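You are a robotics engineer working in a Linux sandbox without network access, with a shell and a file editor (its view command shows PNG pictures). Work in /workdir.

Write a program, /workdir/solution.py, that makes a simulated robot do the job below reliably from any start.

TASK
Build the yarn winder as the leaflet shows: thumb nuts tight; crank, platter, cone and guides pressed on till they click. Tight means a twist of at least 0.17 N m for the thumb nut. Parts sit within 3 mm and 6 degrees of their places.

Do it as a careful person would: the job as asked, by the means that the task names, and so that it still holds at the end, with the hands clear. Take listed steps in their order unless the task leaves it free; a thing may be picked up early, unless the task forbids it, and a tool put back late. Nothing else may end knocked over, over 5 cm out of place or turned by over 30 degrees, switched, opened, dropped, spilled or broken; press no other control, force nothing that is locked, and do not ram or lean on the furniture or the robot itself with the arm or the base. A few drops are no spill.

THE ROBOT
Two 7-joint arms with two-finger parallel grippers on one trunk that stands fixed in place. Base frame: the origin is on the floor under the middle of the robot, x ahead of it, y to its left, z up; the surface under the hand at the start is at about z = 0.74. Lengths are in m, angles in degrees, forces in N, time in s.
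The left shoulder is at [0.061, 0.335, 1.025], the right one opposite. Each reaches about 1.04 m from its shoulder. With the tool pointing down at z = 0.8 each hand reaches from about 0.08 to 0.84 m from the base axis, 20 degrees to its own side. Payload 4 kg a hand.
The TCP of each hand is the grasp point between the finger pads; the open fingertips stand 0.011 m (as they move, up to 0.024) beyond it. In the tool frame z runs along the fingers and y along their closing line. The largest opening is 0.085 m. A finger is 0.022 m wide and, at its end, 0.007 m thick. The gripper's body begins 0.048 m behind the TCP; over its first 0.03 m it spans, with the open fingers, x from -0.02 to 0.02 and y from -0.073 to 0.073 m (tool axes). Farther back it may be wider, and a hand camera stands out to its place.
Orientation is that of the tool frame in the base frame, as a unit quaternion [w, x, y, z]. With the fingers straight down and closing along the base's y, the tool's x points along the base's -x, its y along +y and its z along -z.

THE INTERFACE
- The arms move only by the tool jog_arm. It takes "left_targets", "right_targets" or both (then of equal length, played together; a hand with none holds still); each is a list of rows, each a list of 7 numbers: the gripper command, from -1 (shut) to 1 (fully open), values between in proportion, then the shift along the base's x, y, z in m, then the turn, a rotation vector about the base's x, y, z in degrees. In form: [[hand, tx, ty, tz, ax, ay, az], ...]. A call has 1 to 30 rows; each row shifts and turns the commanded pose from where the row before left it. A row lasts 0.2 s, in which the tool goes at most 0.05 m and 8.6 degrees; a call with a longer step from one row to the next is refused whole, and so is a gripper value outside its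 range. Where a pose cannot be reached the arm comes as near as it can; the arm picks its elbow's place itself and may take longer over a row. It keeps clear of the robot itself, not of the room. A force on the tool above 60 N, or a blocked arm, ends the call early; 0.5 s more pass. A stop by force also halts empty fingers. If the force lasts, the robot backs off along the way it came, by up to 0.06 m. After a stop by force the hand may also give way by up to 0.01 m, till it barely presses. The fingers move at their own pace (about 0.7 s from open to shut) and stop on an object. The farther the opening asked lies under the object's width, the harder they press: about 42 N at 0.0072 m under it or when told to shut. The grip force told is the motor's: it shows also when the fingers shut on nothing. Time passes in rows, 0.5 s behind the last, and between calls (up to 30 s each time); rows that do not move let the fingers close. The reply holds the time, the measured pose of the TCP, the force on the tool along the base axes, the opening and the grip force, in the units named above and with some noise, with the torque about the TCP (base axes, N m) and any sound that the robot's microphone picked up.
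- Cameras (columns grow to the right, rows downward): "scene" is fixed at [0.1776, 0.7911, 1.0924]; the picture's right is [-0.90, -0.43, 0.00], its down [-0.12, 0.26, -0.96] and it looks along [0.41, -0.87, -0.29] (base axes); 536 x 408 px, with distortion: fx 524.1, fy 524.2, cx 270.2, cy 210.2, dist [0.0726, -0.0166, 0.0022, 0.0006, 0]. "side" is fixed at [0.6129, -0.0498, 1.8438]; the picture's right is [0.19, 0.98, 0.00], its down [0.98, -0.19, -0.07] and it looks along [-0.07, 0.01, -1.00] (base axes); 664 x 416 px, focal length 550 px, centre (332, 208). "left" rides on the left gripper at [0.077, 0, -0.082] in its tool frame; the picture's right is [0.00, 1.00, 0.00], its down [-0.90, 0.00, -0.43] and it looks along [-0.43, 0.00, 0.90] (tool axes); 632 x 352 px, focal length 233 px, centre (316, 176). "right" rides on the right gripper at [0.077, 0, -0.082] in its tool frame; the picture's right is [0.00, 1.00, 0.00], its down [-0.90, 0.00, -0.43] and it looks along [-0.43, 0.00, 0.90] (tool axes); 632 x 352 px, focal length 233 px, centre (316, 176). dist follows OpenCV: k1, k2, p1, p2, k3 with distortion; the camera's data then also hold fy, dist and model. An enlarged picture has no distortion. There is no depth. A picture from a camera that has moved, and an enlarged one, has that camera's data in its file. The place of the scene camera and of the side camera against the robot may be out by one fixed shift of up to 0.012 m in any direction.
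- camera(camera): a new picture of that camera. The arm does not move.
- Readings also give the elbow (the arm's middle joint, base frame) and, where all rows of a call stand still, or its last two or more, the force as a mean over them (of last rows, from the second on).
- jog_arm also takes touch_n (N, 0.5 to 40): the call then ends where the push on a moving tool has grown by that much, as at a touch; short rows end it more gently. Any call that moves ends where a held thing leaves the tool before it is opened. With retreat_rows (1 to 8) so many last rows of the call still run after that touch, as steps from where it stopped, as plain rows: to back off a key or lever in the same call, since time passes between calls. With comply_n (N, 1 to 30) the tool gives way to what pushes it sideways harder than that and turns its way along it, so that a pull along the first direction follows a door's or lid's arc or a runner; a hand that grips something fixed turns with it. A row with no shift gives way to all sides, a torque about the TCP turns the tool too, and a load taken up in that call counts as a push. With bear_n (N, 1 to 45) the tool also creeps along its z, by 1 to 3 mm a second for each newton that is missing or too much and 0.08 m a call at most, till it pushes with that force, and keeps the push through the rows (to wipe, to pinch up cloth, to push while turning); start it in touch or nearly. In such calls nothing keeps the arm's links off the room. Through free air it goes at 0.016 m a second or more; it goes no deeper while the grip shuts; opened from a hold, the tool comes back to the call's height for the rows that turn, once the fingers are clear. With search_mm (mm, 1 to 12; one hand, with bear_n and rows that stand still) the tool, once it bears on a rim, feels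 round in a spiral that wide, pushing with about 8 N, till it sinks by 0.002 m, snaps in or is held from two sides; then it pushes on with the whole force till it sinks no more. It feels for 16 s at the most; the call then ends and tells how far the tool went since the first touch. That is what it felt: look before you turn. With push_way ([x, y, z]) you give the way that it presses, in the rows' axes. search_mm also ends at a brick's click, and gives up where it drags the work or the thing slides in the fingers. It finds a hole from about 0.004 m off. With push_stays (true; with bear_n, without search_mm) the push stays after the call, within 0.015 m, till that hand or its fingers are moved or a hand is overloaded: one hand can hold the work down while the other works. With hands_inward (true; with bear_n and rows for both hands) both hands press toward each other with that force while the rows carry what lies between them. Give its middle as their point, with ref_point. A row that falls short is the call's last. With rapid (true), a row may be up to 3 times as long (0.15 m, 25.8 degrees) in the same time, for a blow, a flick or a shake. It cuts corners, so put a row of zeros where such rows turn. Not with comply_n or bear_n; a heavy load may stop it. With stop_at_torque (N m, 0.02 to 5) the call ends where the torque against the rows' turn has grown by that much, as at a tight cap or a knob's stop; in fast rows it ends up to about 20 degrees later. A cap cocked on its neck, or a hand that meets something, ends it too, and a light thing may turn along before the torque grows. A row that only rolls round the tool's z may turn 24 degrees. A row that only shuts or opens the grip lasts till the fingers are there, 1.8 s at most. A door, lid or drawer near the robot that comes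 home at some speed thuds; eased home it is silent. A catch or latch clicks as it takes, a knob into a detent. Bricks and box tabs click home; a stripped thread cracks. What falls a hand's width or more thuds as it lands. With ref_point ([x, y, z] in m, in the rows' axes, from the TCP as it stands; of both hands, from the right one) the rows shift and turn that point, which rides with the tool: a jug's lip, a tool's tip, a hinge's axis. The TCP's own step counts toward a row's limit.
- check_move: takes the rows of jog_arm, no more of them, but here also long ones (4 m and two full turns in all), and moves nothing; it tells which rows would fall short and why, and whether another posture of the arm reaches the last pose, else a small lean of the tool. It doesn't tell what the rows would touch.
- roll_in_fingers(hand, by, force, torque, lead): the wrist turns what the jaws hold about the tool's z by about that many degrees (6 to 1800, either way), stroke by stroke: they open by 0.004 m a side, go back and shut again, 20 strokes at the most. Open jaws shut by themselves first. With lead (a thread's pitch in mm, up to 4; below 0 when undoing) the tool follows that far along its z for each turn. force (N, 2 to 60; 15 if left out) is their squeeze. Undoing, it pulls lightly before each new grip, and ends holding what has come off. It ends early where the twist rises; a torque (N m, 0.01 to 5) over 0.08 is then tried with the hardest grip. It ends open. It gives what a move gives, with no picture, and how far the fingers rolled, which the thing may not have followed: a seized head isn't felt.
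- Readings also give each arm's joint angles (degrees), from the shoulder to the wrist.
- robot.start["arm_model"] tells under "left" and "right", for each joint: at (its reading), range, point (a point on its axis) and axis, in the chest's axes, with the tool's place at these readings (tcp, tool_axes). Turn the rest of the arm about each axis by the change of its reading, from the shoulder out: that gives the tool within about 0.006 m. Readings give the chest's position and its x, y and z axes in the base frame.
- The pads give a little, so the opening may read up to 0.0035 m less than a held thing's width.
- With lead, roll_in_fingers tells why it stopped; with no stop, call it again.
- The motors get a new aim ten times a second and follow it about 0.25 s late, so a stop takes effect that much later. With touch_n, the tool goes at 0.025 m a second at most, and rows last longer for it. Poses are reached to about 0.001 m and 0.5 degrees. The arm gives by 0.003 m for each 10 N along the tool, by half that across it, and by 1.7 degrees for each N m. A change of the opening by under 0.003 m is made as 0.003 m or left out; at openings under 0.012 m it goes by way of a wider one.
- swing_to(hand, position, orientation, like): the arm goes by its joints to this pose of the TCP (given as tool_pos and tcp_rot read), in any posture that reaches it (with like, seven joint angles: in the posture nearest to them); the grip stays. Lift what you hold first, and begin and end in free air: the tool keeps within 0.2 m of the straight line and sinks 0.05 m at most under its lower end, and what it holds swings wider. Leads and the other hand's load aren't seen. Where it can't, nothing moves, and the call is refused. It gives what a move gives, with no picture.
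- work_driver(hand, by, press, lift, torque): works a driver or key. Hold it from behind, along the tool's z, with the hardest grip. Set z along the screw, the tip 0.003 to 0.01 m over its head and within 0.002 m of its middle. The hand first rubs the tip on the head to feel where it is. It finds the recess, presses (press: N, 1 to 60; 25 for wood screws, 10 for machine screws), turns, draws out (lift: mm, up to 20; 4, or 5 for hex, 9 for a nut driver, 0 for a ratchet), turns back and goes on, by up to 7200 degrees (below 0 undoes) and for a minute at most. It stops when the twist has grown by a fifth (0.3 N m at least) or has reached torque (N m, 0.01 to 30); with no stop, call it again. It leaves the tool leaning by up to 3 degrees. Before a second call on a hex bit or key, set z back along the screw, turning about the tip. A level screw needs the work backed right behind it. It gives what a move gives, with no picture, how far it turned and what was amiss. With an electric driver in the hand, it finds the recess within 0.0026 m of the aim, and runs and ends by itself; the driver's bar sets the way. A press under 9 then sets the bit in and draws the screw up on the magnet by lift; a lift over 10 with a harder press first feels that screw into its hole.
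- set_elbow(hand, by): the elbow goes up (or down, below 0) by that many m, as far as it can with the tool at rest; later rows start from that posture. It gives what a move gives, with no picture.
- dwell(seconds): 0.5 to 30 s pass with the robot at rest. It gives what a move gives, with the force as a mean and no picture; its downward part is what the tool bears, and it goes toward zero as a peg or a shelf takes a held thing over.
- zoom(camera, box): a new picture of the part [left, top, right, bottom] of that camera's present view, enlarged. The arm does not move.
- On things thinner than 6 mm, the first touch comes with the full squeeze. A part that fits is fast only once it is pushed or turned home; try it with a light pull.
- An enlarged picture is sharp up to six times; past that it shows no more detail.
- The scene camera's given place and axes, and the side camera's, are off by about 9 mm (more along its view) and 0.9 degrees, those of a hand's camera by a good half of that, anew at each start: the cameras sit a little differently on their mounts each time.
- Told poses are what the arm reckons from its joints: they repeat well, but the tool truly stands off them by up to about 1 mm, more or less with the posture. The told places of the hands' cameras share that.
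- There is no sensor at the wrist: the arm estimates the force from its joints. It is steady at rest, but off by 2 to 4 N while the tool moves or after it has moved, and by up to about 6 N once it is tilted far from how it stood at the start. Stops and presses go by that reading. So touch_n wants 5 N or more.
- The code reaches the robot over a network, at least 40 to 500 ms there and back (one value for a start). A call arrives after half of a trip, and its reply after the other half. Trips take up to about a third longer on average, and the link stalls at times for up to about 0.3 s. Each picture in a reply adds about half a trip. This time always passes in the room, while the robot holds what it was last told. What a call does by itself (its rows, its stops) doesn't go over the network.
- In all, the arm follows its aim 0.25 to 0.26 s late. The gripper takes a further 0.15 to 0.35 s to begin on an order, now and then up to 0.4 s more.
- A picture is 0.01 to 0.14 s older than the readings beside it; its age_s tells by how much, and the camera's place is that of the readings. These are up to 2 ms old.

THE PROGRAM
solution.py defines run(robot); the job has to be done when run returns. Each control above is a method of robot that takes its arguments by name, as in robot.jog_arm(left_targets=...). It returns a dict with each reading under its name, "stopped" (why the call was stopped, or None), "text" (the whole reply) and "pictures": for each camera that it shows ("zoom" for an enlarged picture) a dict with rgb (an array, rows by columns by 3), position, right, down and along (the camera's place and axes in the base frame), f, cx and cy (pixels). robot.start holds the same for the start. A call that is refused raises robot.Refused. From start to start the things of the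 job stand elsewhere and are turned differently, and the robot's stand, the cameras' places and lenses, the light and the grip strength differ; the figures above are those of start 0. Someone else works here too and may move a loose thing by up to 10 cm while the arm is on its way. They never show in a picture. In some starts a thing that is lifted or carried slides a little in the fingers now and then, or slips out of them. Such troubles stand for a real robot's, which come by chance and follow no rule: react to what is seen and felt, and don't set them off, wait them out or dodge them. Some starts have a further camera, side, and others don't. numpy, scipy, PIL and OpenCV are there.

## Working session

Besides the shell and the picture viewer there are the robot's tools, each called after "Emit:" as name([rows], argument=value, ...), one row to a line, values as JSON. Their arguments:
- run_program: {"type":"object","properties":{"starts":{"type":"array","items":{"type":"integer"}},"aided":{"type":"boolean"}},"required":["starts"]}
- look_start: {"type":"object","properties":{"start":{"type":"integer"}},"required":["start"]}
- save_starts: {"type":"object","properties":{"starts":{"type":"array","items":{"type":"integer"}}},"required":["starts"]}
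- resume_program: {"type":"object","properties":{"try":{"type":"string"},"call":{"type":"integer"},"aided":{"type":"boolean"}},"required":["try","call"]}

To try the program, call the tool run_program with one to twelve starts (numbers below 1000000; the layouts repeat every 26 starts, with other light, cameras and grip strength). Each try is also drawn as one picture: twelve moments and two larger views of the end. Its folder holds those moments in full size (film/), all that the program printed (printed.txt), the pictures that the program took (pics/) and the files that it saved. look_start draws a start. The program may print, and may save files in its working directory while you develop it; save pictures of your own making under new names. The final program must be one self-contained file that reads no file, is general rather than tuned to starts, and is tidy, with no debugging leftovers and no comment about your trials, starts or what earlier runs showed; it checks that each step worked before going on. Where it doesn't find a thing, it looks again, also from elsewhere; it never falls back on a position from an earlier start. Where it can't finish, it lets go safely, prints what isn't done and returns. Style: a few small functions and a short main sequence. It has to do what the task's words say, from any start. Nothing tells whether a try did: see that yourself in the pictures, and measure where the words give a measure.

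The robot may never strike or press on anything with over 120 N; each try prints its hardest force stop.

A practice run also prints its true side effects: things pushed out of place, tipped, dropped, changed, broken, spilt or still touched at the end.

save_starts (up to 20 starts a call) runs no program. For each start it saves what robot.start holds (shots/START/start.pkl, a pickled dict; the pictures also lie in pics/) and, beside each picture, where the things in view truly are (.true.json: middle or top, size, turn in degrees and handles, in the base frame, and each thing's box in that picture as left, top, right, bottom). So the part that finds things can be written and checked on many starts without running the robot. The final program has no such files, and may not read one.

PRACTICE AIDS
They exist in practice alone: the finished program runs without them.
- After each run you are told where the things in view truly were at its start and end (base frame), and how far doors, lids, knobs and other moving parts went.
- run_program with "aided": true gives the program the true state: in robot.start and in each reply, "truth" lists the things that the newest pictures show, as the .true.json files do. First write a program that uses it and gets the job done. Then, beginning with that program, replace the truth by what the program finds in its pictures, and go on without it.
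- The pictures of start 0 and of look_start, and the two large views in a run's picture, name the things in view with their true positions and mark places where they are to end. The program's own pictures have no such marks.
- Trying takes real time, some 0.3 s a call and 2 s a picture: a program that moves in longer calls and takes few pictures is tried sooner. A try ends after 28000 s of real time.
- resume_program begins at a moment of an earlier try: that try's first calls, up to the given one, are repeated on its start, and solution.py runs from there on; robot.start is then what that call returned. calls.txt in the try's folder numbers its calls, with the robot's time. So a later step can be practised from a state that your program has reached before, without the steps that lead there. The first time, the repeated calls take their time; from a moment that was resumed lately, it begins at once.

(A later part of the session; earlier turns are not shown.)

```bash
cd /workdir; for n in "large gear" "idler gear" "small gear" crank platter "winding cone" "thumb nut" "winder base" "gear plate" "yarn guide" "board" "leaflet"; do grep "$n" /tmp/all.txt | sed 's/yarn winder //; s/\] \[0\.[0-9]*, 0\.[0-9]*, 0\.[0-9]*\]/]/'; done; grep -v -E "gear|crank|platter|cone|nut|base|guide|board|leaflet|==|tray" /tmp/all.txt
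```

```text
    large gear [0.488, -0.279, 0.775] 167.0 0 [0.75, 0.8] 
    large gear [0.498, -0.298, 0.775] 48.0 0 [0.75, 0.8] 
    large gear [0.573, -0.094, 0.775] 19.0 0 [0.75, 0.8] 
    large gear [0.476, -0.159, 0.775] -151.0 0 [0.75, 0.8] 
    large gear [0.516, -0.305, 0.774] 123.0 16 [0.735, 0.813] 
    large gear [0.494, -0.214, 0.775] -28.0 0 [0.75, 0.8] 
    large gear [0.462, -0.207, 0.773] -167.0 14 [0.738, 0.808] 
    large gear [0.575, -0.223, 0.775] -18.0 0 [0.75, 0.8] 
    large gear [0.585, -0.142, 0.775] -73.0 0 [0.75, 0.8] 
    large gear [0.542, -0.281, 0.775] 97.0 0 [0.75, 0.8] 
    large gear [0.48, -0.208, 0.775] -161.0 0 [0.75, 0.8] 
    large gear [0.574, -0.17, 0.775] -30.0 0 [0.75, 0.8] 
    large gear [0.523, -0.371, 0.775] -65.0 0 [0.75, 0.8] 
    large gear [0.529, -0.467, 0.775] -180.0 0 [0.75, 0.8] 
    large gear [0.548, -0.43, 0.773] -46.0 14 [0.736, 0.811] 
    large gear [0.466, -0.127, 0.774] -87.0 16 [0.739, 0.809] 
    large gear [0.515, -0.188, 0.774] 118.0 15 [0.736, 0.812] 
    large gear [0.461, -0.109, 0.773] 103.0 13 [0.738, 0.808] 
    large gear [0.554, -0.387, 0.775] -76.0 0 [0.75, 0.8] 
    large gear [0.492, -0.291, 0.775] 44.0 0 [0.75, 0.8] 
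    large gear [0.462, -0.242, 0.773] -86.0 14 [0.739, 0.807] 
    large gear [0.618, -0.165, 0.775] -90.0 0 [0.75, 0.8] 
    large gear [0.511, -0.295, 0.773] -116.0 13 [0.736, 0.809] 
    large gear [0.477, -0.304, 0.775] 62.0 0 [0.75, 0.8] 
    large gear [0.555, -0.224, 0.775] -18.0 0 [0.75, 0.8] 
    large gear [0.478, -0.143, 0.775] -17.0 0 [0.75, 0.8] 
    idler gear [0.793, 0.264, 0.755] 179.0 14 [0.739, 0.77] 
    idler gear [0.725, 0.109, 0.76] 112.0 0 [0.75, 0.77] 
    idler gear [0.597, 0.405, 0.76] 17.0 0 [0.75, 0.77] 
    idler gear [0.755, 0.371, 0.76] -121.0 0 [0.75, 0.77] 
    idler gear [0.644, 0.385, 0.76] -87.0 0 [0.75, 0.77] 
    idler gear [0.627, 0.462, 0.755] 5.0 14 [0.738, 0.771] 
    idler gear [0.772, 0.339, 0.76] 28.0 0 [0.75, 0.77] 
    idler gear [0.841, 0.301, 0.755] -80.0 15 [0.738, 0.772] 
    idler gear [0.761, 0.513, 0.755] 105.0 13 [0.738, 0.771] 
    idler gear [0.658, 0.452, 0.76] -132.0 0 [0.75, 0.77] 
    idler gear [0.582, 0.408, 0.76] -48.0 0 [0.75, 0.77] 
    idler gear [0.667, 0.291, 0.76] -114.0 0 [0.75, 0.77] 
    idler gear [0.665, 0.338, 0.76] 146.0 0 [0.75, 0.77] 
    idler gear [0.743, 0.321, 0.76] 168.0 0 [0.75, 0.77] 
    idler gear [0.7, 0.22, 0.76] -177.0 0 [0.75, 0.77] 
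    idler gear [0.673, 0.41, 0.755] -123.0 14 [0.737, 0.773] 
    idler gear [0.699, 0.489, 0.76] -157.0 0 [0.75, 0.77] 
    idler gear [0.779, 0.373, 0.758] 94.0 25 [0.739, 0.778] 
    idler gear [0.652, 0.456, 0.756] -30.0 16 [0.737, 0.774] 
    idler gear [0.63, 0.308, 0.76] -13.0 0 [0.75, 0.77] 
    idler gear [0.617, 0.335, 0.76] 111.0 0 [0.75, 0.77] 
    idler gear [0.725, 0.247, 0.76] -111.0 0 [0.75, 0.77] 
    idler gear [0.819, 0.435, 0.76] -6.0 0 [0.75, 0.77] 
    idler gear [0.649, 0.183, 0.76] 147.0 0 [0.75, 0.77] 
    idler gear [0.734, 0.449, 0.757] -7.0 21 [0.738, 0.776] 
    idler gear [0.754, 0.443, 0.76] 78.0 0 [0.75, 0.77] 
    small gear [0.548, 0.372, 0.775] 164.0 0 [0.75, 0.8] 
    small gear [0.507, 0.109, 0.775] -102.0 0 [0.75, 0.8] 
    small gear [0.486, 0.358, 0.775] 179.0 0 [0.75, 0.8] 
    small gear [0.486, 0.038, 0.775] -171.0 0 [0.75, 0.8] 
    small gear [0.599, 0.202, 0.775] 31.0 0 [0.75, 0.8] 
    small gear [0.551, 0.278, 0.775] 9.0 0 [0.75, 0.8] 
    small gear [0.514, 0.228, 0.775] 70.0 0 [0.75, 0.8] 
    small gear [0.536, -0.077, 0.775] 52.0 0 [0.75, 0.8] 
    small gear [0.504, 0.263, 0.77] -173.0 19 [0.739, 0.801] 
    small gear [0.544, 0.421, 0.775] 146.0 0 [0.75, 0.8] 
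    small gear [0.522, 0.24, 0.775] 162.0 0 [0.75, 0.8] 
    small gear [0.585, 0.29, 0.775] -173.0 0 [0.75, 0.8] 
    small gear [0.482, 0.271, 0.775] -170.0 0 [0.75, 0.8] 
    small gear [0.57, 0.351, 0.775] 163.0 0 [0.75, 0.8] 
    small gear [0.476, 0.338, 0.775] -29.0 0 [0.75, 0.8] 
    small gear [0.492, 0.17, 0.775] -116.0 0 [0.75, 0.8] 
    small gear [0.572, 0.459, 0.775] 177.0 0 [0.75, 0.8] 
    small gear [0.56, 0.309, 0.775] -90.0 0 [0.75, 0.8] 
    small gear [0.508, 0.242, 0.771] 8.0 24 [0.738, 0.803] 
    small gear [0.456, 0.308, 0.77] -6.0 21 [0.739, 0.801] 
    small gear [0.528, 0.332, 0.775] -54.0 0 [0.75, 0.8] 
    small gear [0.565, 0.3, 0.775] 15.0 0 [0.75, 0.8] 
    small gear [0.526, 0.26, 0.775] -120.0 0 [0.75, 0.8] 
    small gear [0.521, 0.18, 0.775] 3.0 0 [0.75, 0.8] 
    small gear [0.56, 0.337, 0.775] 143.0 0 [0.75, 0.8] 
    small gear [0.487, 0.452, 0.775] 102.0 0 [0.75, 0.8] 
    crank [0.51, -0.383, 0.761] -105.0 90 [0.747, 0.775] 
    crank [0.562, -0.389, 0.761] -174.0 90 [0.747, 0.775] 
    crank [0.46, -0.163, 0.757] 100.0 70 [0.732, 0.781] 
    crank [0.545, -0.311, 0.761] 126.0 90 [0.747, 0.775] 
    crank [0.641, -0.407, 0.761] -108.0 90 [0.747, 0.775] 
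    crank [0.548, -0.302, 0.761] -11.0 90 [0.747, 0.775] 
    crank [0.524, -0.37, 0.761] -71.0 90 [0.747, 0.775] 
    crank [0.601, -0.398, 0.761] -96.0 90 [0.747, 0.775] 
    crank [0.557, -0.353, 0.761] -4.0 90 [0.747, 0.775] 
    crank [0.532, 0.103, 0.761] 141.0 90 [0.746, 0.775] 
    crank [0.525, -0.328, 0.761] 43.0 90 [0.747, 0.775] 
    crank [0.553, -0.274, 0.761] -159.0 90 [0.747, 0.775] 
    crank [0.541, -0.485, 0.761] 148.0 90 [0.747, 0.775] 
    crank [0.522, -0.375, 0.761] 108.0 90 [0.747, 0.775] 
    crank [0.572, -0.212, 0.761] 63.0 90 [0.747, 0.775] 
    crank [0.451, -0.35, 0.753] -56.0 111 [0.728, 0.778] 
    crank [0.618, -0.347, 0.761] 150.0 90 [0.747, 0.775] 
    crank [0.571, -0.361, 0.76] 154.0 90 [0.747, 0.774] 
    crank [0.635, -0.392, 0.761] 82.0 90 [0.747, 0.775] 
    crank [0.48, -0.17, 0.76] 11.0 90 [0.747, 0.774] 
    crank [0.57, -0.25, 0.761] -1.0 90 [0.747, 0.775] 
    crank [0.614, -0.239, 0.761] -170.0 90 [0.747, 0.775] 
    crank [0.614, -0.237, 0.761] -180.0 90 [0.747, 0.775] 
    crank [0.493, -0.405, 0.761] 25.0 90 [0.747, 0.774] 
    crank [0.559, -0.335, 0.761] 56.0 90 [0.747, 0.775] 
    crank [0.495, -0.031, 0.761] 98.0 90 [0.747, 0.775] 
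    platter [0.454, -0.017, 0.762] 41.0 29 [0.726, 0.798] 
    platter [0.458, 0.008, 0.759] 156.0 0 [0.74, 0.778] 
    platter [0.508, 0.443, 0.769] -115.0 0 [0.75, 0.788] 
    platter [0.46, 0.207, 0.759] -9.0 0 [0.74, 0.778] 
    platter [0.564, 0.29, 0.769] 42.0 0 [0.75, 0.788] 
    platter [0.476, 0.271, 0.769] -76.0 0 [0.75, 0.788] 
    platter [0.52, 0.393, 0.769] -75.0 0 [0.75, 0.788] 
    platter [0.566, 0.308, 0.769] 142.0 0 [0.75, 0.788] 
    platter [0.583, 0.297, 0.769] -85.0 0 [0.75, 0.788] 
    platter [0.542, 0.495, 0.769] 1.0 0 [0.75, 0.788] 
    platter [0.488, 0.431, 0.769] -63.0 0 [0.75, 0.788] 
    platter [0.566, 0.409, 0.769] 79.0 0 [0.75, 0.788] 
    platter [0.458, 0.087, 0.759] 101.0 0 [0.74, 0.778] 
    platter [0.536, 0.169, 0.769] -122.0 0 [0.75, 0.788] 
    platter [0.563, 0.364, 0.769] 119.0 0 [0.75, 0.788] 
    platter [0.566, 0.252, 0.769] 170.0 0 [0.75, 0.788] 
    platter [0.542, 0.285, 0.769] -112.0 0 [0.75, 0.788] 
    platter [0.455, 0.276, 0.762] 12.0 22 [0.73, 0.794] 
    platter [0.509, 0.153, 0.759] -7.0 0 [0.74, 0.778] 
    platter [0.5, 0.432, 0.769] 14.0 0 [0.75, 0.788] 
    platter [0.461, 0.124, 0.759] 28.0 0 [0.74, 0.778] 
    platter [0.59, 0.389, 0.769] -177.0 0 [0.75, 0.788] 
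    platter [0.597, 0.365, 0.769] -33.0 0 [0.75, 0.788] 
    platter [0.531, 0.308, 0.769] 2.0 0 [0.75, 0.788] 
    platter [0.611, 0.458, 0.762] 16.0 28 [0.727, 0.797] 
    platter [0.572, 0.47, 0.769] -172.0 0 [0.75, 0.788] 
    winding cone [0.72, -0.229, 0.768] -159.0 93 [0.746, 0.789] 
    winding cone [0.715, -0.27, 0.768] 67.0 93 [0.746, 0.789] 
    winding cone [0.738, -0.099, 0.768] 66.0 93 [0.746, 0.789] 
    winding cone [0.688, -0.123, 0.768] -173.0 93 [0.746, 0.789] 
    winding cone [0.781, -0.227, 0.768] 98.0 93 [0.746, 0.789] 
    winding cone [0.7, -0.156, 0.768] 126.0 93 [0.746, 0.789] 
    winding cone [0.695, -0.176, 0.768] 75.0 93 [0.746, 0.789] 
    winding cone [0.777, -0.206, 0.768] 128.0 93 [0.746, 0.789] 
    winding cone [0.771, -0.13, 0.768] 92.0 93 [0.746, 0.789] 
    winding cone [0.776, -0.064, 0.768] 71.0 93 [0.746, 0.789] 
    winding cone [0.642, -0.147, 0.768] -31.0 93 [0.746, 0.789] 
    winding cone [0.733, -0.155, 0.795] -90.0 0 [0.75, 0.84] 
    winding cone [0.683, -0.305, 0.795] -90.0 0 [0.75, 0.84] 
    winding cone [0.656, -0.24, 0.768] -32.0 93 [0.746, 0.789] 
    winding cone [0.683, -0.205, 0.795] -90.0 0 [0.75, 0.84] 
    winding cone [0.704, -0.239, 0.768] 57.0 93 [0.746, 0.789] 
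    winding cone [0.712, -0.131, 0.768] -92.0 93 [0.746, 0.789] 
    winding cone [0.652, -0.155, 0.768] 174.0 93 [0.746, 0.789] 
    winding cone [0.749, -0.148, 0.768] 155.0 93 [0.746, 0.789] 
    winding cone [0.646, -0.136, 0.768] 131.0 93 [0.746, 0.789] 
    winding cone [0.683, -0.255, 0.795] -90.0 0 [0.75, 0.84] 
    winding cone [0.746, -0.095, 0.768] -69.0 93 [0.746, 0.789] 
    winding cone [0.774, -0.18, 0.768] 155.0 93 [0.746, 0.789] 
    winding cone [0.736, -0.23, 0.768] 89.0 93 [0.746, 0.789] 
    winding cone [0.702, -0.191, 0.768] -167.0 93 [0.746, 0.789] 
    winding cone [0.668, -0.088, 0.768] 52.0 93 [0.746, 0.789] 
    thumb nut [0.711, 0.239, 0.757] -179.0 0 [0.75, 0.764] 
    thumb nut [0.656, -0.459, 0.757] 46.0 0 [0.75, 0.764] 
    thumb nut [0.603, 0.174, 0.757] 166.0 0 [0.75, 0.764] 
    thumb nut [0.644, -0.42, 0.757] -155.0 0 [0.75, 0.764] 
    thumb nut [0.767, 0.399, 0.757] 165.0 0 [0.75, 0.764] 
    thumb nut [0.653, -0.159, 0.757] 6.0 0 [0.75, 0.764] 
    thumb nut [0.639, 0.372, 0.757] 59.0 0 [0.75, 0.764] 
    thumb nut [0.62, -0.307, 0.757] 25.0 0 [0.75, 0.764] 
    thumb nut [0.672, 0.246, 0.757] -164.0 0 [0.75, 0.764] 
    thumb nut [0.658, -0.356, 0.757] 77.0 0 [0.75, 0.764] 
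    thumb nut [0.713, 0.272, 0.757] -141.0 0 [0.75, 0.764] 
    thumb nut [0.722, -0.239, 0.757] 43.0 0 [0.75, 0.764] 
    thumb nut [0.616, 0.451, 0.749] -112.0 22 [0.737, 0.762] 
    thumb nut [0.619, -0.282, 0.757] -78.0 0 [0.75, 0.764] 
    thumb nut [0.671, 0.374, 0.757] -16.0 0 [0.75, 0.764] 
    thumb nut [0.746, -0.314, 0.757] -166.0 0 [0.75, 0.764] 
    thumb nut [0.686, 0.359, 0.757] 28.0 0 [0.75, 0.764] 
    thumb nut [0.652, -0.249, 0.757] 177.0 0 [0.75, 0.764] 
    thumb nut [0.717, 0.579, 0.747] -148.0 0 [0.74, 0.754] 
    thumb nut [0.694, -0.305, 0.757] 156.0 0 [0.75, 0.764] 
    thumb nut [0.649, 0.341, 0.757] -63.0 0 [0.75, 0.764] 
    thumb nut [0.734, -0.292, 0.757] -122.0 0 [0.75, 0.764] 
    thumb nut [0.777, 0.499, 0.749] -110.0 23 [0.736, 0.762] 
    thumb nut [0.715, -0.365, 0.757] 0.0 0 [0.75, 0.764] 
    thumb nut [0.593, 0.338, 0.757] -62.0 0 [0.75, 0.764] 
    thumb nut [0.615, -0.513, 0.757] 172.0 0 [0.75, 0.764] 
    thumb nut [0.593, 0.27, 0.757] -4.0 0 [0.75, 0.764] 
    thumb nut [0.739, -0.33, 0.757] -36.0 0 [0.75, 0.764] 
    thumb nut [0.692, 0.476, 0.747] -150.0 0 [0.74, 0.754] 
    thumb nut [0.75, -0.294, 0.757] 23.0 0 [0.75, 0.764] 
    thumb nut [0.603, 0.351, 0.757] -103.0 0 [0.75, 0.764] 
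    thumb nut [0.663, -0.319, 0.757] 77.0 0 [0.75, 0.764] 
    thumb nut [0.77, 0.377, 0.757] -47.0 0 [0.75, 0.764] 
    thumb nut [0.801, -0.285, 0.757] -146.0 0 [0.75, 0.764] 
    thumb nut [0.602, 0.487, 0.757] -139.0 0 [0.75, 0.764] 
    thumb nut [0.768, -0.311, 0.757] 162.0 0 [0.75, 0.764] 
    thumb nut [0.659, 0.227, 0.757] -42.0 0 [0.75, 0.764] 
    thumb nut [0.691, -0.415, 0.757] -29.0 0 [0.75, 0.764] 
    thumb nut [0.638, 0.236, 0.757] 135.0 0 [0.75, 0.764] 
    thumb nut [0.718, -0.27, 0.757] 30.0 0 [0.75, 0.764] 
    thumb nut [0.661, 0.403, 0.749] 119.0 19 [0.737, 0.761] 
    thumb nut [0.635, -0.48, 0.749] 163.0 23 [0.737, 0.762] 
    thumb nut [0.791, 0.294, 0.757] 0.0 0 [0.75, 0.764] 
    thumb nut [0.694, -0.234, 0.757] -26.0 0 [0.75, 0.764] 
    thumb nut [0.693, 0.232, 0.757] -84.0 0 [0.75, 0.764] 
    thumb nut [0.647, -0.406, 0.757] 178.0 0 [0.75, 0.764] 
    thumb nut [0.637, 0.312, 0.757] 36.0 0 [0.75, 0.764] 
    thumb nut [0.76, -0.293, 0.757] 65.0 0 [0.75, 0.764] 
    thumb nut [0.668, 0.32, 0.757] -138.0 0 [0.75, 0.764] 
    thumb nut [0.786, -0.342, 0.757] -137.0 0 [0.75, 0.764] 
    thumb nut [0.609, 0.336, 0.757] 37.0 0 [0.75, 0.764] 
    thumb nut [0.722, -0.181, 0.757] 46.0 0 [0.75, 0.764] 
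    winder base [0.588, -0.04, 0.779] -90.0 0 [0.75, 0.808] 
    winder base [0.588, -0.09, 0.779] -90.0 0 [0.75, 0.808] 
    winder base [0.588, 0.11, 0.779] -90.0 0 [0.75, 0.808] 
    winder base [0.588, 0.06, 0.779] -90.0 0 [0.75, 0.808] 
    winder base [0.638, -0.04, 0.779] -90.0 0 [0.75, 0.808] 
    winder base [0.588, 0.01, 0.779] -90.0 0 [0.75, 0.808] 
    winder base [0.588, 0.01, 0.779] -90.0 0 [0.75, 0.808] 
    winder base [0.638, 0.01, 0.779] -90.0 0 [0.75, 0.808] 
    winder base [0.638, 0.06, 0.779] -90.0 0 [0.75, 0.808] 
    winder base [0.638, 0.11, 0.779] -90.0 0 [0.75, 0.808] 
    winder base [0.588, 0.06, 0.779] -90.0 0 [0.75, 0.808] 
    winder base [0.638, 0.06, 0.779] -90.0 0 [0.75, 0.808] 
    winder base [0.588, -0.09, 0.779] -90.0 0 [0.75, 0.808] 
    winder base [0.588, -0.04, 0.779] -90.0 0 [0.75, 0.808] 
    winder base [0.588, 0.01, 0.779] -90.0 0 [0.75, 0.808] 
    winder base [0.588, -0.04, 0.779] -90.0 0 [0.75, 0.808] 
    winder base [0.638, 0.06, 0.779] -90.0 0 [0.75, 0.808] 
    winder base [0.588, 0.06, 0.779] -90.0 0 [0.75, 0.808] 
    winder base [0.638, 0.01, 0.779] -90.0 0 [0.75, 0.808] 
    winder base [0.588, 0.06, 0.779] -90.0 0 [0.75, 0.808] 
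    winder base [0.588, -0.04, 0.779] -90.0 0 [0.75, 0.808] 
    winder base [0.638, 0.01, 0.779] -90.0 0 [0.75, 0.808] 
    winder base [0.588, -0.04, 0.779] -90.0 0 [0.75, 0.808] 
    winder base [0.638, 0.01, 0.779] -90.0 0 [0.75, 0.808] 
    winder base [0.588, 0.11, 0.779] -90.0 0 [0.75, 0.808] 
    gear plate [0.723, -0.048, 0.765] -90.0 0 [0.762, 0.768] 
    gear plate [0.723, -0.098, 0.765] -90.0 0 [0.762, 0.768] 
    gear plate [0.723, 0.102, 0.765] -90.0 0 [0.762, 0.768] 
    gear plate [0.723, 0.052, 0.765] -90.0 0 [0.762, 0.768] 
    gear plate [0.773, -0.048, 0.765] -90.0 0 [0.762, 0.768] 
    gear plate [0.723, 0.002, 0.765] -90.0 0 [0.762, 0.768] 
    gear plate [0.723, 0.002, 0.765] -90.0 0 [0.762, 0.768] 
    gear plate [0.773, 0.002, 0.765] -90.0 0 [0.762, 0.768] 
    gear plate [0.773, 0.052, 0.765] -90.0 0 [0.762, 0.768] 
    gear plate [0.773, 0.102, 0.765] -90.0 0 [0.762, 0.768] 
    gear plate [0.723, 0.052, 0.765] -90.0 0 [0.762, 0.768] 
    gear plate [0.773, 0.052, 0.765] -90.0 0 [0.762, 0.768] 
    gear plate [0.723, -0.098, 0.765] -90.0 0 [0.762, 0.768] 
    gear plate [0.723, -0.048, 0.765] -90.0 0 [0.762, 0.768] 
    gear plate [0.723, 0.002, 0.765] -90.0 0 [0.762, 0.768] 
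    gear plate [0.723, -0.048, 0.765] -90.0 0 [0.762, 0.768] 
    gear plate [0.773, 0.052, 0.765] -90.0 0 [0.762, 0.768] 
    gear plate [0.723, 0.052, 0.765] -90.0 0 [0.762, 0.768] 
    gear plate [0.773, 0.002, 0.765] -90.0 0 [0.762, 0.768] 
    gear plate [0.723, 0.052, 0.765] -90.0 0 [0.762, 0.768] 
    gear plate [0.723, -0.048, 0.765] -90.0 0 [0.762, 0.768] 
    gear plate [0.773, 0.052, 0.765] -90.0 0 [0.762, 0.768] 
    gear plate [0.773, 0.002, 0.765] -90.0 0 [0.762, 0.768] 
    gear plate [0.723, -0.048, 0.765] -90.0 0 [0.762, 0.768] 
    gear plate [0.773, 0.002, 0.765] -90.0 0 [0.762, 0.768] 
    gear plate [0.723, 0.102, 0.765] -90.0 0 [0.762, 0.768] 
    yarn guide [0.683, 0.335, 0.803] -90.0 0 [0.75, 0.857] 
    yarn guide [0.683, -0.415, 0.803] -90.0 0 [0.75, 0.857] 
    yarn guide [0.683, 0.285, 0.803] -90.0 0 [0.75, 0.857] 
    yarn guide [0.683, -0.465, 0.803] -90.0 0 [0.75, 0.857] 
    yarn guide [0.683, 0.485, 0.803] -90.0 0 [0.75, 0.857] 
    yarn guide [0.683, -0.265, 0.803] -90.0 0 [0.75, 0.857] 
    yarn guide [0.683, 0.435, 0.803] -90.0 0 [0.75, 0.857] 
    yarn guide [0.683, -0.315, 0.803] -90.0 0 [0.75, 0.857] 
    yarn guide [0.733, 0.335, 0.803] -90.0 0 [0.75, 0.857] 
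    yarn guide [0.733, -0.415, 0.803] -90.0 0 [0.75, 0.857] 
    yarn guide [0.683, 0.385, 0.803] -90.0 0 [0.75, 0.857] 
    yarn guide [0.683, -0.365, 0.803] -90.0 0 [0.75, 0.857] 
    yarn guide [0.683, 0.385, 0.803] -90.0 0 [0.75, 0.857] 
    yarn guide [0.683, -0.365, 0.803] -90.0 0 [0.75, 0.857] 
    yarn guide [0.733, 0.385, 0.803] -90.0 0 [0.75, 0.857] 
    yarn guide [0.733, -0.365, 0.803] -90.0 0 [0.75, 0.857] 
    yarn guide [0.733, 0.435, 0.803] -90.0 0 [0.75, 0.857] 
    yarn guide [0.733, -0.315, 0.803] -90.0 0 [0.75, 0.857] 
    yarn guide [0.733, 0.485, 0.803] -90.0 0 [0.75, 0.857] 
    yarn guide [0.733, -0.265, 0.803] -90.0 0 [0.75, 0.857] 
    yarn guide [0.683, 0.435, 0.803] -90.0 0 [0.75, 0.857] 
    yarn guide [0.683, -0.315, 0.803] -90.0 0 [0.75, 0.857] 
    yarn guide [0.733, 0.435, 0.803] -90.0 0 [0.75, 0.857] 
    yarn guide [0.733, -0.315, 0.803] -90.0 0 [0.75, 0.857] 
    yarn guide [0.683, 0.285, 0.803] -90.0 0 [0.75, 0.857] 
    yarn guide [0.683, -0.465, 0.803] -90.0 0 [0.75, 0.857] 
    yarn guide [0.683, 0.335, 0.803] -90.0 0 [0.75, 0.857] 
    yarn guide [0.683, -0.415, 0.803] -90.0 0 [0.75, 0.857] 
    yarn guide [0.683, 0.385, 0.803] -90.0 0 [0.75, 0.857] 
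    yarn guide [0.683, -0.365, 0.803] -90.0 0 [0.75, 0.857] 
    yarn guide [0.683, 0.335, 0.803] -90.0 0 [0.75, 0.857] 
    yarn guide [0.683, -0.415, 0.803] -90.0 0 [0.75, 0.857] 
    yarn guide [0.733, 0.435, 0.803] -90.0 0 [0.75, 0.857] 
    yarn guide [0.733, -0.315, 0.803] -90.0 0 [0.75, 0.857] 
    yarn guide [0.683, 0.435, 0.803] -90.0 0 [0.75, 0.857] 
    yarn guide [0.683, -0.315, 0.803] -90.0 0 [0.75, 0.857] 
    yarn guide [0.733, 0.385, 0.803] -90.0 0 [0.75, 0.857] 
    yarn guide [0.733, -0.365, 0.803] -90.0 0 [0.75, 0.857] 
    yarn guide [0.683, 0.435, 0.803] -90.0 0 [0.75, 0.857] 
    yarn guide [0.683, -0.315, 0.803] -90.0 0 [0.75, 0.857] 
    yarn guide [0.683, 0.335, 0.803] -90.0 0 [0.75, 0.857] 
    yarn guide [0.683, -0.415, 0.803] -90.0 0 [0.75, 0.857] 
    yarn guide [0.733, 0.435, 0.803] -90.0 0 [0.75, 0.857] 
    yarn guide [0.733, -0.315, 0.803] -90.0 0 [0.75, 0.857] 
    yarn guide [0.733, 0.385, 0.803] -90.0 0 [0.75, 0.857] 
    yarn guide [0.733, -0.365, 0.803] -90.0 0 [0.75, 0.857] 
    yarn guide [0.683, 0.335, 0.803] -90.0 0 [0.75, 0.857] 
    yarn guide [0.683, -0.415, 0.803] -90.0 0 [0.75, 0.857] 
    yarn guide [0.733, 0.385, 0.803] -90.0 0 [0.75, 0.857] 
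    yarn guide [0.733, -0.365, 0.803] -90.0 0 [0.75, 0.857] 
    yarn guide [0.683, 0.485, 0.803] -90.0 0 [0.75, 0.857] 
    yarn guide [0.683, -0.265, 0.803] -90.0 0 [0.75, 0.857] 
    board [0.623, -0.04, 0.753] -90.0 0 [0.74, 0.766] 
    board [0.623, -0.09, 0.753] -90.0 0 [0.74, 0.766] 
    board [0.623, 0.11, 0.753] -90.0 0 [0.74, 0.766] 
    board [0.623, 0.06, 0.753] -90.0 0 [0.74, 0.766] 
    board [0.673, -0.04, 0.753] -90.0 0 [0.74, 0.766] 
    board [0.623, 0.01, 0.753] -90.0 0 [0.74, 0.766] 
    board [0.623, 0.01, 0.753] -90.0 0 [0.74, 0.766] 
    board [0.673, 0.01, 0.753] -90.0 0 [0.74, 0.766] 
    board [0.673, 0.06, 0.753] -90.0 0 [0.74, 0.766] 
    board [0.673, 0.11, 0.753] -90.0 0 [0.74, 0.766] 
    board [0.623, 0.06, 0.753] -90.0 0 [0.74, 0.766] 
    board [0.673, 0.06, 0.753] -90.0 0 [0.74, 0.766] 
    board [0.623, -0.09, 0.753] -90.0 0 [0.74, 0.766] 
    board [0.623, -0.04, 0.753] -90.0 0 [0.74, 0.766] 
    board [0.623, 0.01, 0.753] -90.0 0 [0.74, 0.766] 
    board [0.623, -0.04, 0.753] -90.0 0 [0.74, 0.766] 
    board [0.673, 0.06, 0.753] -90.0 0 [0.74, 0.766] 
    board [0.623, 0.06, 0.753] -90.0 0 [0.74, 0.766] 
    board [0.673, 0.01, 0.753] -90.0 0 [0.74, 0.766] 
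    board [0.623, 0.06, 0.753] -90.0 0 [0.74, 0.766] 
    board [0.623, -0.04, 0.753] -90.0 0 [0.74, 0.766] 
    board [0.673, 0.01, 0.753] -90.0 0 [0.74, 0.766] 
    board [0.623, -0.04, 0.753] -90.0 0 [0.74, 0.766] 
    board [0.673, 0.01, 0.753] -90.0 0 [0.74, 0.766] 
    board [0.623, 0.11, 0.753] -90.0 0 [0.74, 0.766] 
    leaflet [0.88, -0.06, 0.873] -89.0 0 [0.74, 1.005] 
    leaflet [0.872, 0.087, 0.873] -90.0 0 [0.74, 1.005] 
    leaflet [0.87, 0.01, 0.873] -90.0 0 [0.74, 1.005] 
    leaflet [0.873, 0.09, 0.873] -90.0 0 [0.74, 1.005] 
    leaflet [0.874, -0.042, 0.873] -89.0 0 [0.74, 1.005] 
    leaflet [0.871, 0.091, 0.873] -90.0 0 [0.74, 1.005] 
    leaflet [0.879, -0.102, 0.873] -90.0 0 [0.74, 1.005] 
    leaflet [0.884, 0.076, 0.873] -90.0 0 [0.74, 1.005] 
    leaflet [0.878, -0.028, 0.873] -88.0 0 [0.74, 1.005] 
    pincushion [0.378, -0.7, 0.757] [0.054, 0.054, 0.034] -90.0 0 [0.74, 0.774] 
```

```bash
cd /workdir; cat > /tmp/m2.py <<'E'
import pickle,numpy as np,cv2
for part,rng in enumerate([range(0,9),range(9,18),range(18,26)]):
    ims=[]
    for i in rng:
        s=pickle.load(open(f'shots/{i}/start.pkl','rb'))
        im=s['pictures']['side']['rgb'][...,::-1].copy()
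        im=cv2.resize(im,(664,416))
        cv2.putText(im,str(i),(5,25),0,1,(0,0,255),2)
        ims.append(im)
    while len(ims)<9: ims.append(ims[0]*0)
    cv2.imwrite(f'/tmp/side{part}.png',np.vstack([np.hstack(ims[k*3:k*3+3]) for k in range(3)]))
E
python3 /tmp/m2.py
```

```text
(no output)
```

View /tmp/side0.png

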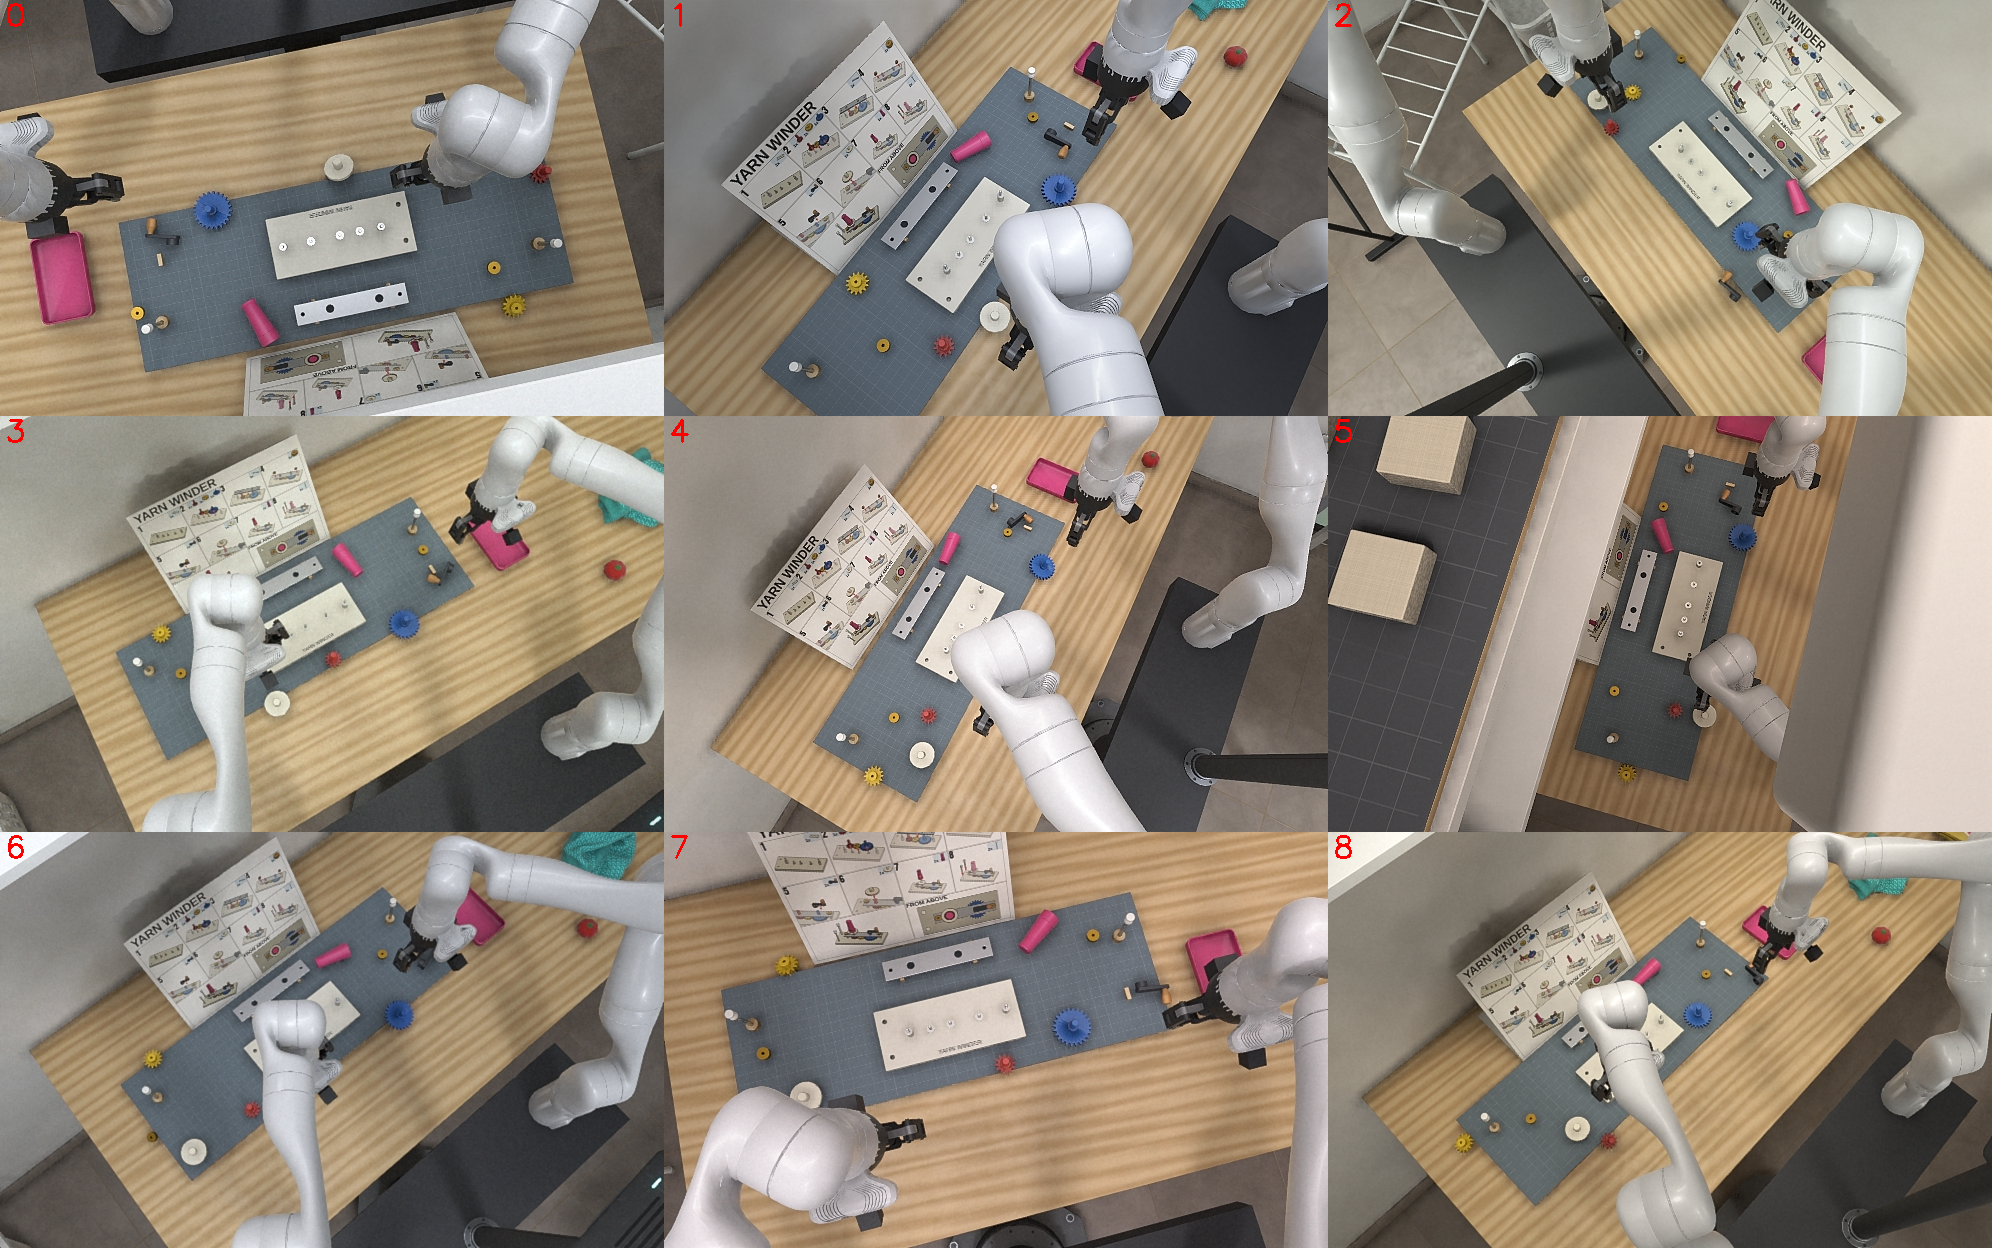

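```bash
mkdir -p /workdir/dev; cd /workdir; cat > dev/base.py <<'E'
import numpy as np, cv2, pickle
from scipy.spatial.transform import Rotation as Rot
DOWN=np.array([[-1.,0,0],[0,1,0],[0,0,-1]])
def rz(a): return Rot.from_euler('z',a,degrees=True).as_matrix()
def ry(a): return Rot.from_euler('y',a,degrees=True).as_matrix()
def rx(a): return Rot.from_euler('x',a,degrees=True).as_matrix()
class Bot:
    def __init__(s,robot):
        s.r=robot; s.last=robot.start; s.g={'left':1.,'right':1.}; s.n=0
    def pose(s,h):
        q=s.last[h+'_tcp_rot']
        return np.array(s.last[h+'_tool_pos']),Rot.from_quat([*q[1:],q[0]]).as_matrix()
    def call(s,name,**k):
        r=getattr(s.r,name)(**k)
        if 'left_tool_pos' in r: s.last=r
        return r
    def move(s,h,p=None,R=None,g=None,step=0.045,still=0,**k):
        p0,R0=s.pose(h)
        if g is not None: s.g[h]=g
        d=np.zeros(3) if p is None else np.array(p)-p0
        w=np.zeros(3) if R is None else Rot.from_matrix(R@R0.T).as_rotvec(degrees=True)
        n=int(max(1,np.ceil(np.linalg.norm(d)/step),np.ceil(np.linalg.norm(w)/8.3)))
        rows=[[s.g[h],*(d/n),*(w/n)]]*n+[[s.g[h],0,0,0,0,0,0]]*still
        rows=[[float(x) for x in r] for r in rows]
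        for i in range(0,len(rows),30):
            r=s.call('jog_arm',**{h+'_targets':rows[i:i+30]},**k)
            if r['stopped']: print('stopped',r['stopped']); break
        return r
    def snap(s,cam,name,box=None):
        r=s.r.camera(camera=cam) if box is None else s.r.zoom(camera=cam,box=[int(b) for b in box])
        p=r['pictures'][cam if box is None else 'zoom']
        cv2.imwrite(name+'.png',p['rgb'][...,::-1])
        pickle.dump(dict(pic=p,state={k:v for k,v in s.last.items() if k!='pictures'},truth=r.get('truth')),open(name+'.pkl','wb'))
        return p
E
cat dev/base.py > solution.py; cat >> solution.py <<'E'
def run(robot):
    b=Bot(robot)
    r=b.move('left',[0.62,-0.06,1.03],ry(-50)@DOWN,still=2)
    print(r['text'], list(r), list(r['pictures']))
    b.snap('left','leaf')
    r=robot.zoom(camera='left',box=[150,0,480,220]); print(r['text'],list(r),{k:(v.shape if k=='rgb' else v) for k,v in r['pictures']['zoom'].items()})
    b.snap('left','leafz',[150,0,480,220])
    for i,x in enumerate([150,260,370]):
        for j,y in enumerate([0,70,140]):
            b.snap('left',f'leaf{i}{j}',[x,y,x+120,y+80])
    b.move('left',[0.55,-0.04,0.90],DOWN,still=2)
    b.snap('left','base')
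    b.snap('left','basez',[130,20,500,240])
    b.snap('scene','sc1',[150,170,380,300])
    b.snap('scene','sc2',[0,230,170,400])
    b.snap('scene','sc3',[270,140,410,240])
E
```

```text
(no output)
```

Emit:
run_program(starts=[0], aided=true)

```text
start 0: the program ran to its end; ended at 12 s after 19 calls; force stops 0; side effects: none; picture: runs/003_start0/film.png
truly, at the start (base frame, m): large gear middle [0.488, -0.279, 0.775], turned 167.0 degrees; idler gear middle [0.793, 0.264, 0.755], turned 179.0 degrees; small gear middle [0.548, 0.372, 0.775], turned 164.0 degrees; gear plate middle [0.723, -0.048, 0.765], turned -90.0 degrees; thumb nut middle [0.711, 0.239, 0.757], turned -179.0 degrees; yarn guide middle [0.683, 0.335, 0.803], turned -90.0 degrees; thumb nut middle [0.656, -0.459, 0.757], turned 46.0 degrees; yarn guide middle [0.683, -0.415, 0.803], turned -90.0 degrees; crank middle [0.51, -0.383, 0.761], turned -105.0 degrees; platter middle [0.454, -0.017, 0.762], turned 41.0 degrees; winding cone middle [0.72, -0.229, 0.768], turned -159.0 degrees; winder base middle [0.588, -0.04, 0.779], turned -90.0 degrees; yarn winder board middle [0.623, -0.04, 0.753], turned -90.0 degrees; pink tray middle [0.558, -0.595, 0.751], turned 0.0 degrees; yarn winder leaflet middle [0.88, -0.06, 0.873], turned -89.0 degrees
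truly, at the end (base frame, m): large gear middle [0.488, -0.279, 0.775], turned 167.0 degrees; idler gear middle [0.793, 0.264, 0.755], turned 179.0 degrees; small gear middle [0.548, 0.372, 0.775], turned 164.0 degrees; gear plate middle [0.723, -0.048, 0.765], turned -90.0 degrees; thumb nut middle [0.711, 0.239, 0.757], turned -179.0 degrees; yarn guide middle [0.683, 0.335, 0.803], turned -90.0 degrees; thumb nut middle [0.656, -0.459, 0.757], turned 46.0 degrees; yarn guide middle [0.683, -0.415, 0.803], turned -90.0 degrees; crank middle [0.51, -0.383, 0.761], turned -105.0 degrees; platter middle [0.454, -0.017, 0.762], turned 41.0 degrees; winding cone middle [0.72, -0.229, 0.768], turned -159.0 degrees; winder base middle [0.588, -0.04, 0.779], turned -90.0 degrees; yarn winder board middle [0.623, -0.04, 0.753], turned -90.0 degrees; yarn winder leaflet middle [0.88, -0.06, 0.873], turned -89.0 degrees; pink tray middle [0.558, -0.595, 0.751], turned 0.0 degrees
time: 2.5
left_tool_pos: [0.6199, -0.0591, 1.0306]
left_tcp_rot: [0.423, -0.002, 0.906, 0.0]
left_ft_force: [-0.5, -0.8, -0.5]
left_mean force: [-0.15, -0.55, -0.42]
left_torque: [0.22, 0.0, -0.05]
left_opening: 0.0851
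left_gripper_force: 0.1
left_joint angles: [45.5, 33.3, -7.8, 85.0, 64.9, 45.9, 87.5]
left_elbow: [0.226, 0.1688, 1.3772]
right_tool_pos: [0.4753, -0.3851, 1.0897]
right_tcp_rot: [0.001, 0.0, 1.0, 0.0]
right_ft_force: [0.4, -0.3, 0.0]
right_mean force: [0.34, -0.13, 0.23]
right_torque: [0.09, 0.04, 0.0]
right_opening: 0.0851
right_gripper_force: 0.1
right_joint angles: [35.0, 20.9, 62.7, 82.9, -18.5, 87.3, -153.0]
right_elbow: [0.1919, -0.248, 1.4158]
left joints allow a turn about the tool's z of: [90.0, -350.0]
chest position: [-0.0001, -0.0, 1.0247]
chest axes: [[1.0, 0.0, 0.0], [0.0, 1.0, 0.0], [0.0, 0.0, 1.0]] ['stopped', 'text', 'time', 'left_tool_pos', 'left_tcp_rot', 'left_ft_force', 'left_mean force', 'left_torque', 'left_opening', 'left_gripper_force', 'left_joint angles', 'left_elbow', 'right_tool_pos', 'right_tcp_rot', 'right_ft_force', 'right_mean force', 'right_torque', 'right_opening', 'right_gripper_force', 'right_joint angles', 'right_elbow', "left joints allow a turn about the tool's z of", 'chest position', 'chest axes', 'truth', 'pictures'] []
1.60 times; it has an f, cx and cy of its own ['stopped', 'text', '1.60 times; it has an f, cx and cy of its own', 'truth', 'pictures'] {'position': array([ 0.5081, -0.0595,  1.0236]), 'right': array([-0.0032,  1.    , -0.0036]), 'down': array([0.2507, 0.0043, 0.9681]), 'along': array([ 0.9681,  0.0021, -0.2507]), 'f': 372.7, 'cx': 317.6, 'cy': 281.6, 'age_s': 0.105, 'rgb': (352, 632, 3)}
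```

```bash
cd /workdir; ls -R runs/003_start0 | head -80; cat runs/003_start0/calls.txt
```

```text
runs/003_start0:
base.pkl
base.png
basez.pkl
basez.png
calls.txt
film
film.png
leaf.pkl
leaf.png
leaf00.pkl
leaf00.png
leaf01.pkl
leaf01.png
leaf02.pkl
leaf02.png
leaf10.pkl
leaf10.png
leaf11.pkl
leaf11.png
leaf12.pkl
leaf12.png
leaf20.pkl
leaf20.png
leaf21.pkl
leaf21.png
leaf22.pkl
leaf22.png
leafz.pkl
leafz.png
pics
printed.txt
sc1.pkl
sc1.png
sc2.pkl
sc2.png
sc3.pkl
sc3.png
solution.py

runs/003_start0/film:
00_0s.png
01_0s.png
02_5s.png
03_5s.png
04_5s.png
05_5s.png
06_11s.png
07_11s.png
08_11s.png
09_11s.png
10_12s.png
11_12s.png

runs/003_start0/pics:
000_left.json
000_left.png
000_right.json
000_right.png
000_scene.json
000_scene.png
000_side.json
000_side.png
002_left.json
002_left.png
003_zoom.json
003_zoom.png
004_zoom.json
004_zoom.png
005_zoom.json
005_zoom.png
006_zoom.json
006_zoom.png
007_zoom.json
007_zoom.png
008_zoom.json
008_zoom.png
010_zoom.json
010_zoom.png
011_zoom.json
1 2.5 s jog_arm
2 2.7 s camera
3 3.2 s zoom
4 3.6 s zoom
5 4.0 s zoom
6 4.5 s zoom
7 5.0 s zoom
8 5.3 s zoom
9 5.8 s zoom
10 6.2 s zoom
11 6.7 s zoom
12 7.1 s zoom
13 7.5 s zoom
14 10.2 s jog_arm
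15 10.5 s camera
16 10.9 s zoom
17 11.4 s zoom
18 11.8 s zoom
19 12.2 s zoom
```

```bash
cd /workdir/runs/003_start0; python3 -c "
import cv2,numpy as np
ims=[[cv2.imread(f'leaf{i}{j}.png') for i in range(3)] for j in range(3)]
print(ims[0][0].shape)
cv2.imwrite('/tmp/a.png',np.vstack([np.hstack(r) for r in ims])[::-1,::-1])
cv2.imwrite('/tmp/b.png',cv2.imread('leaf.png')[::-1,::-1])
"
```

```text
(352, 632, 3)
```

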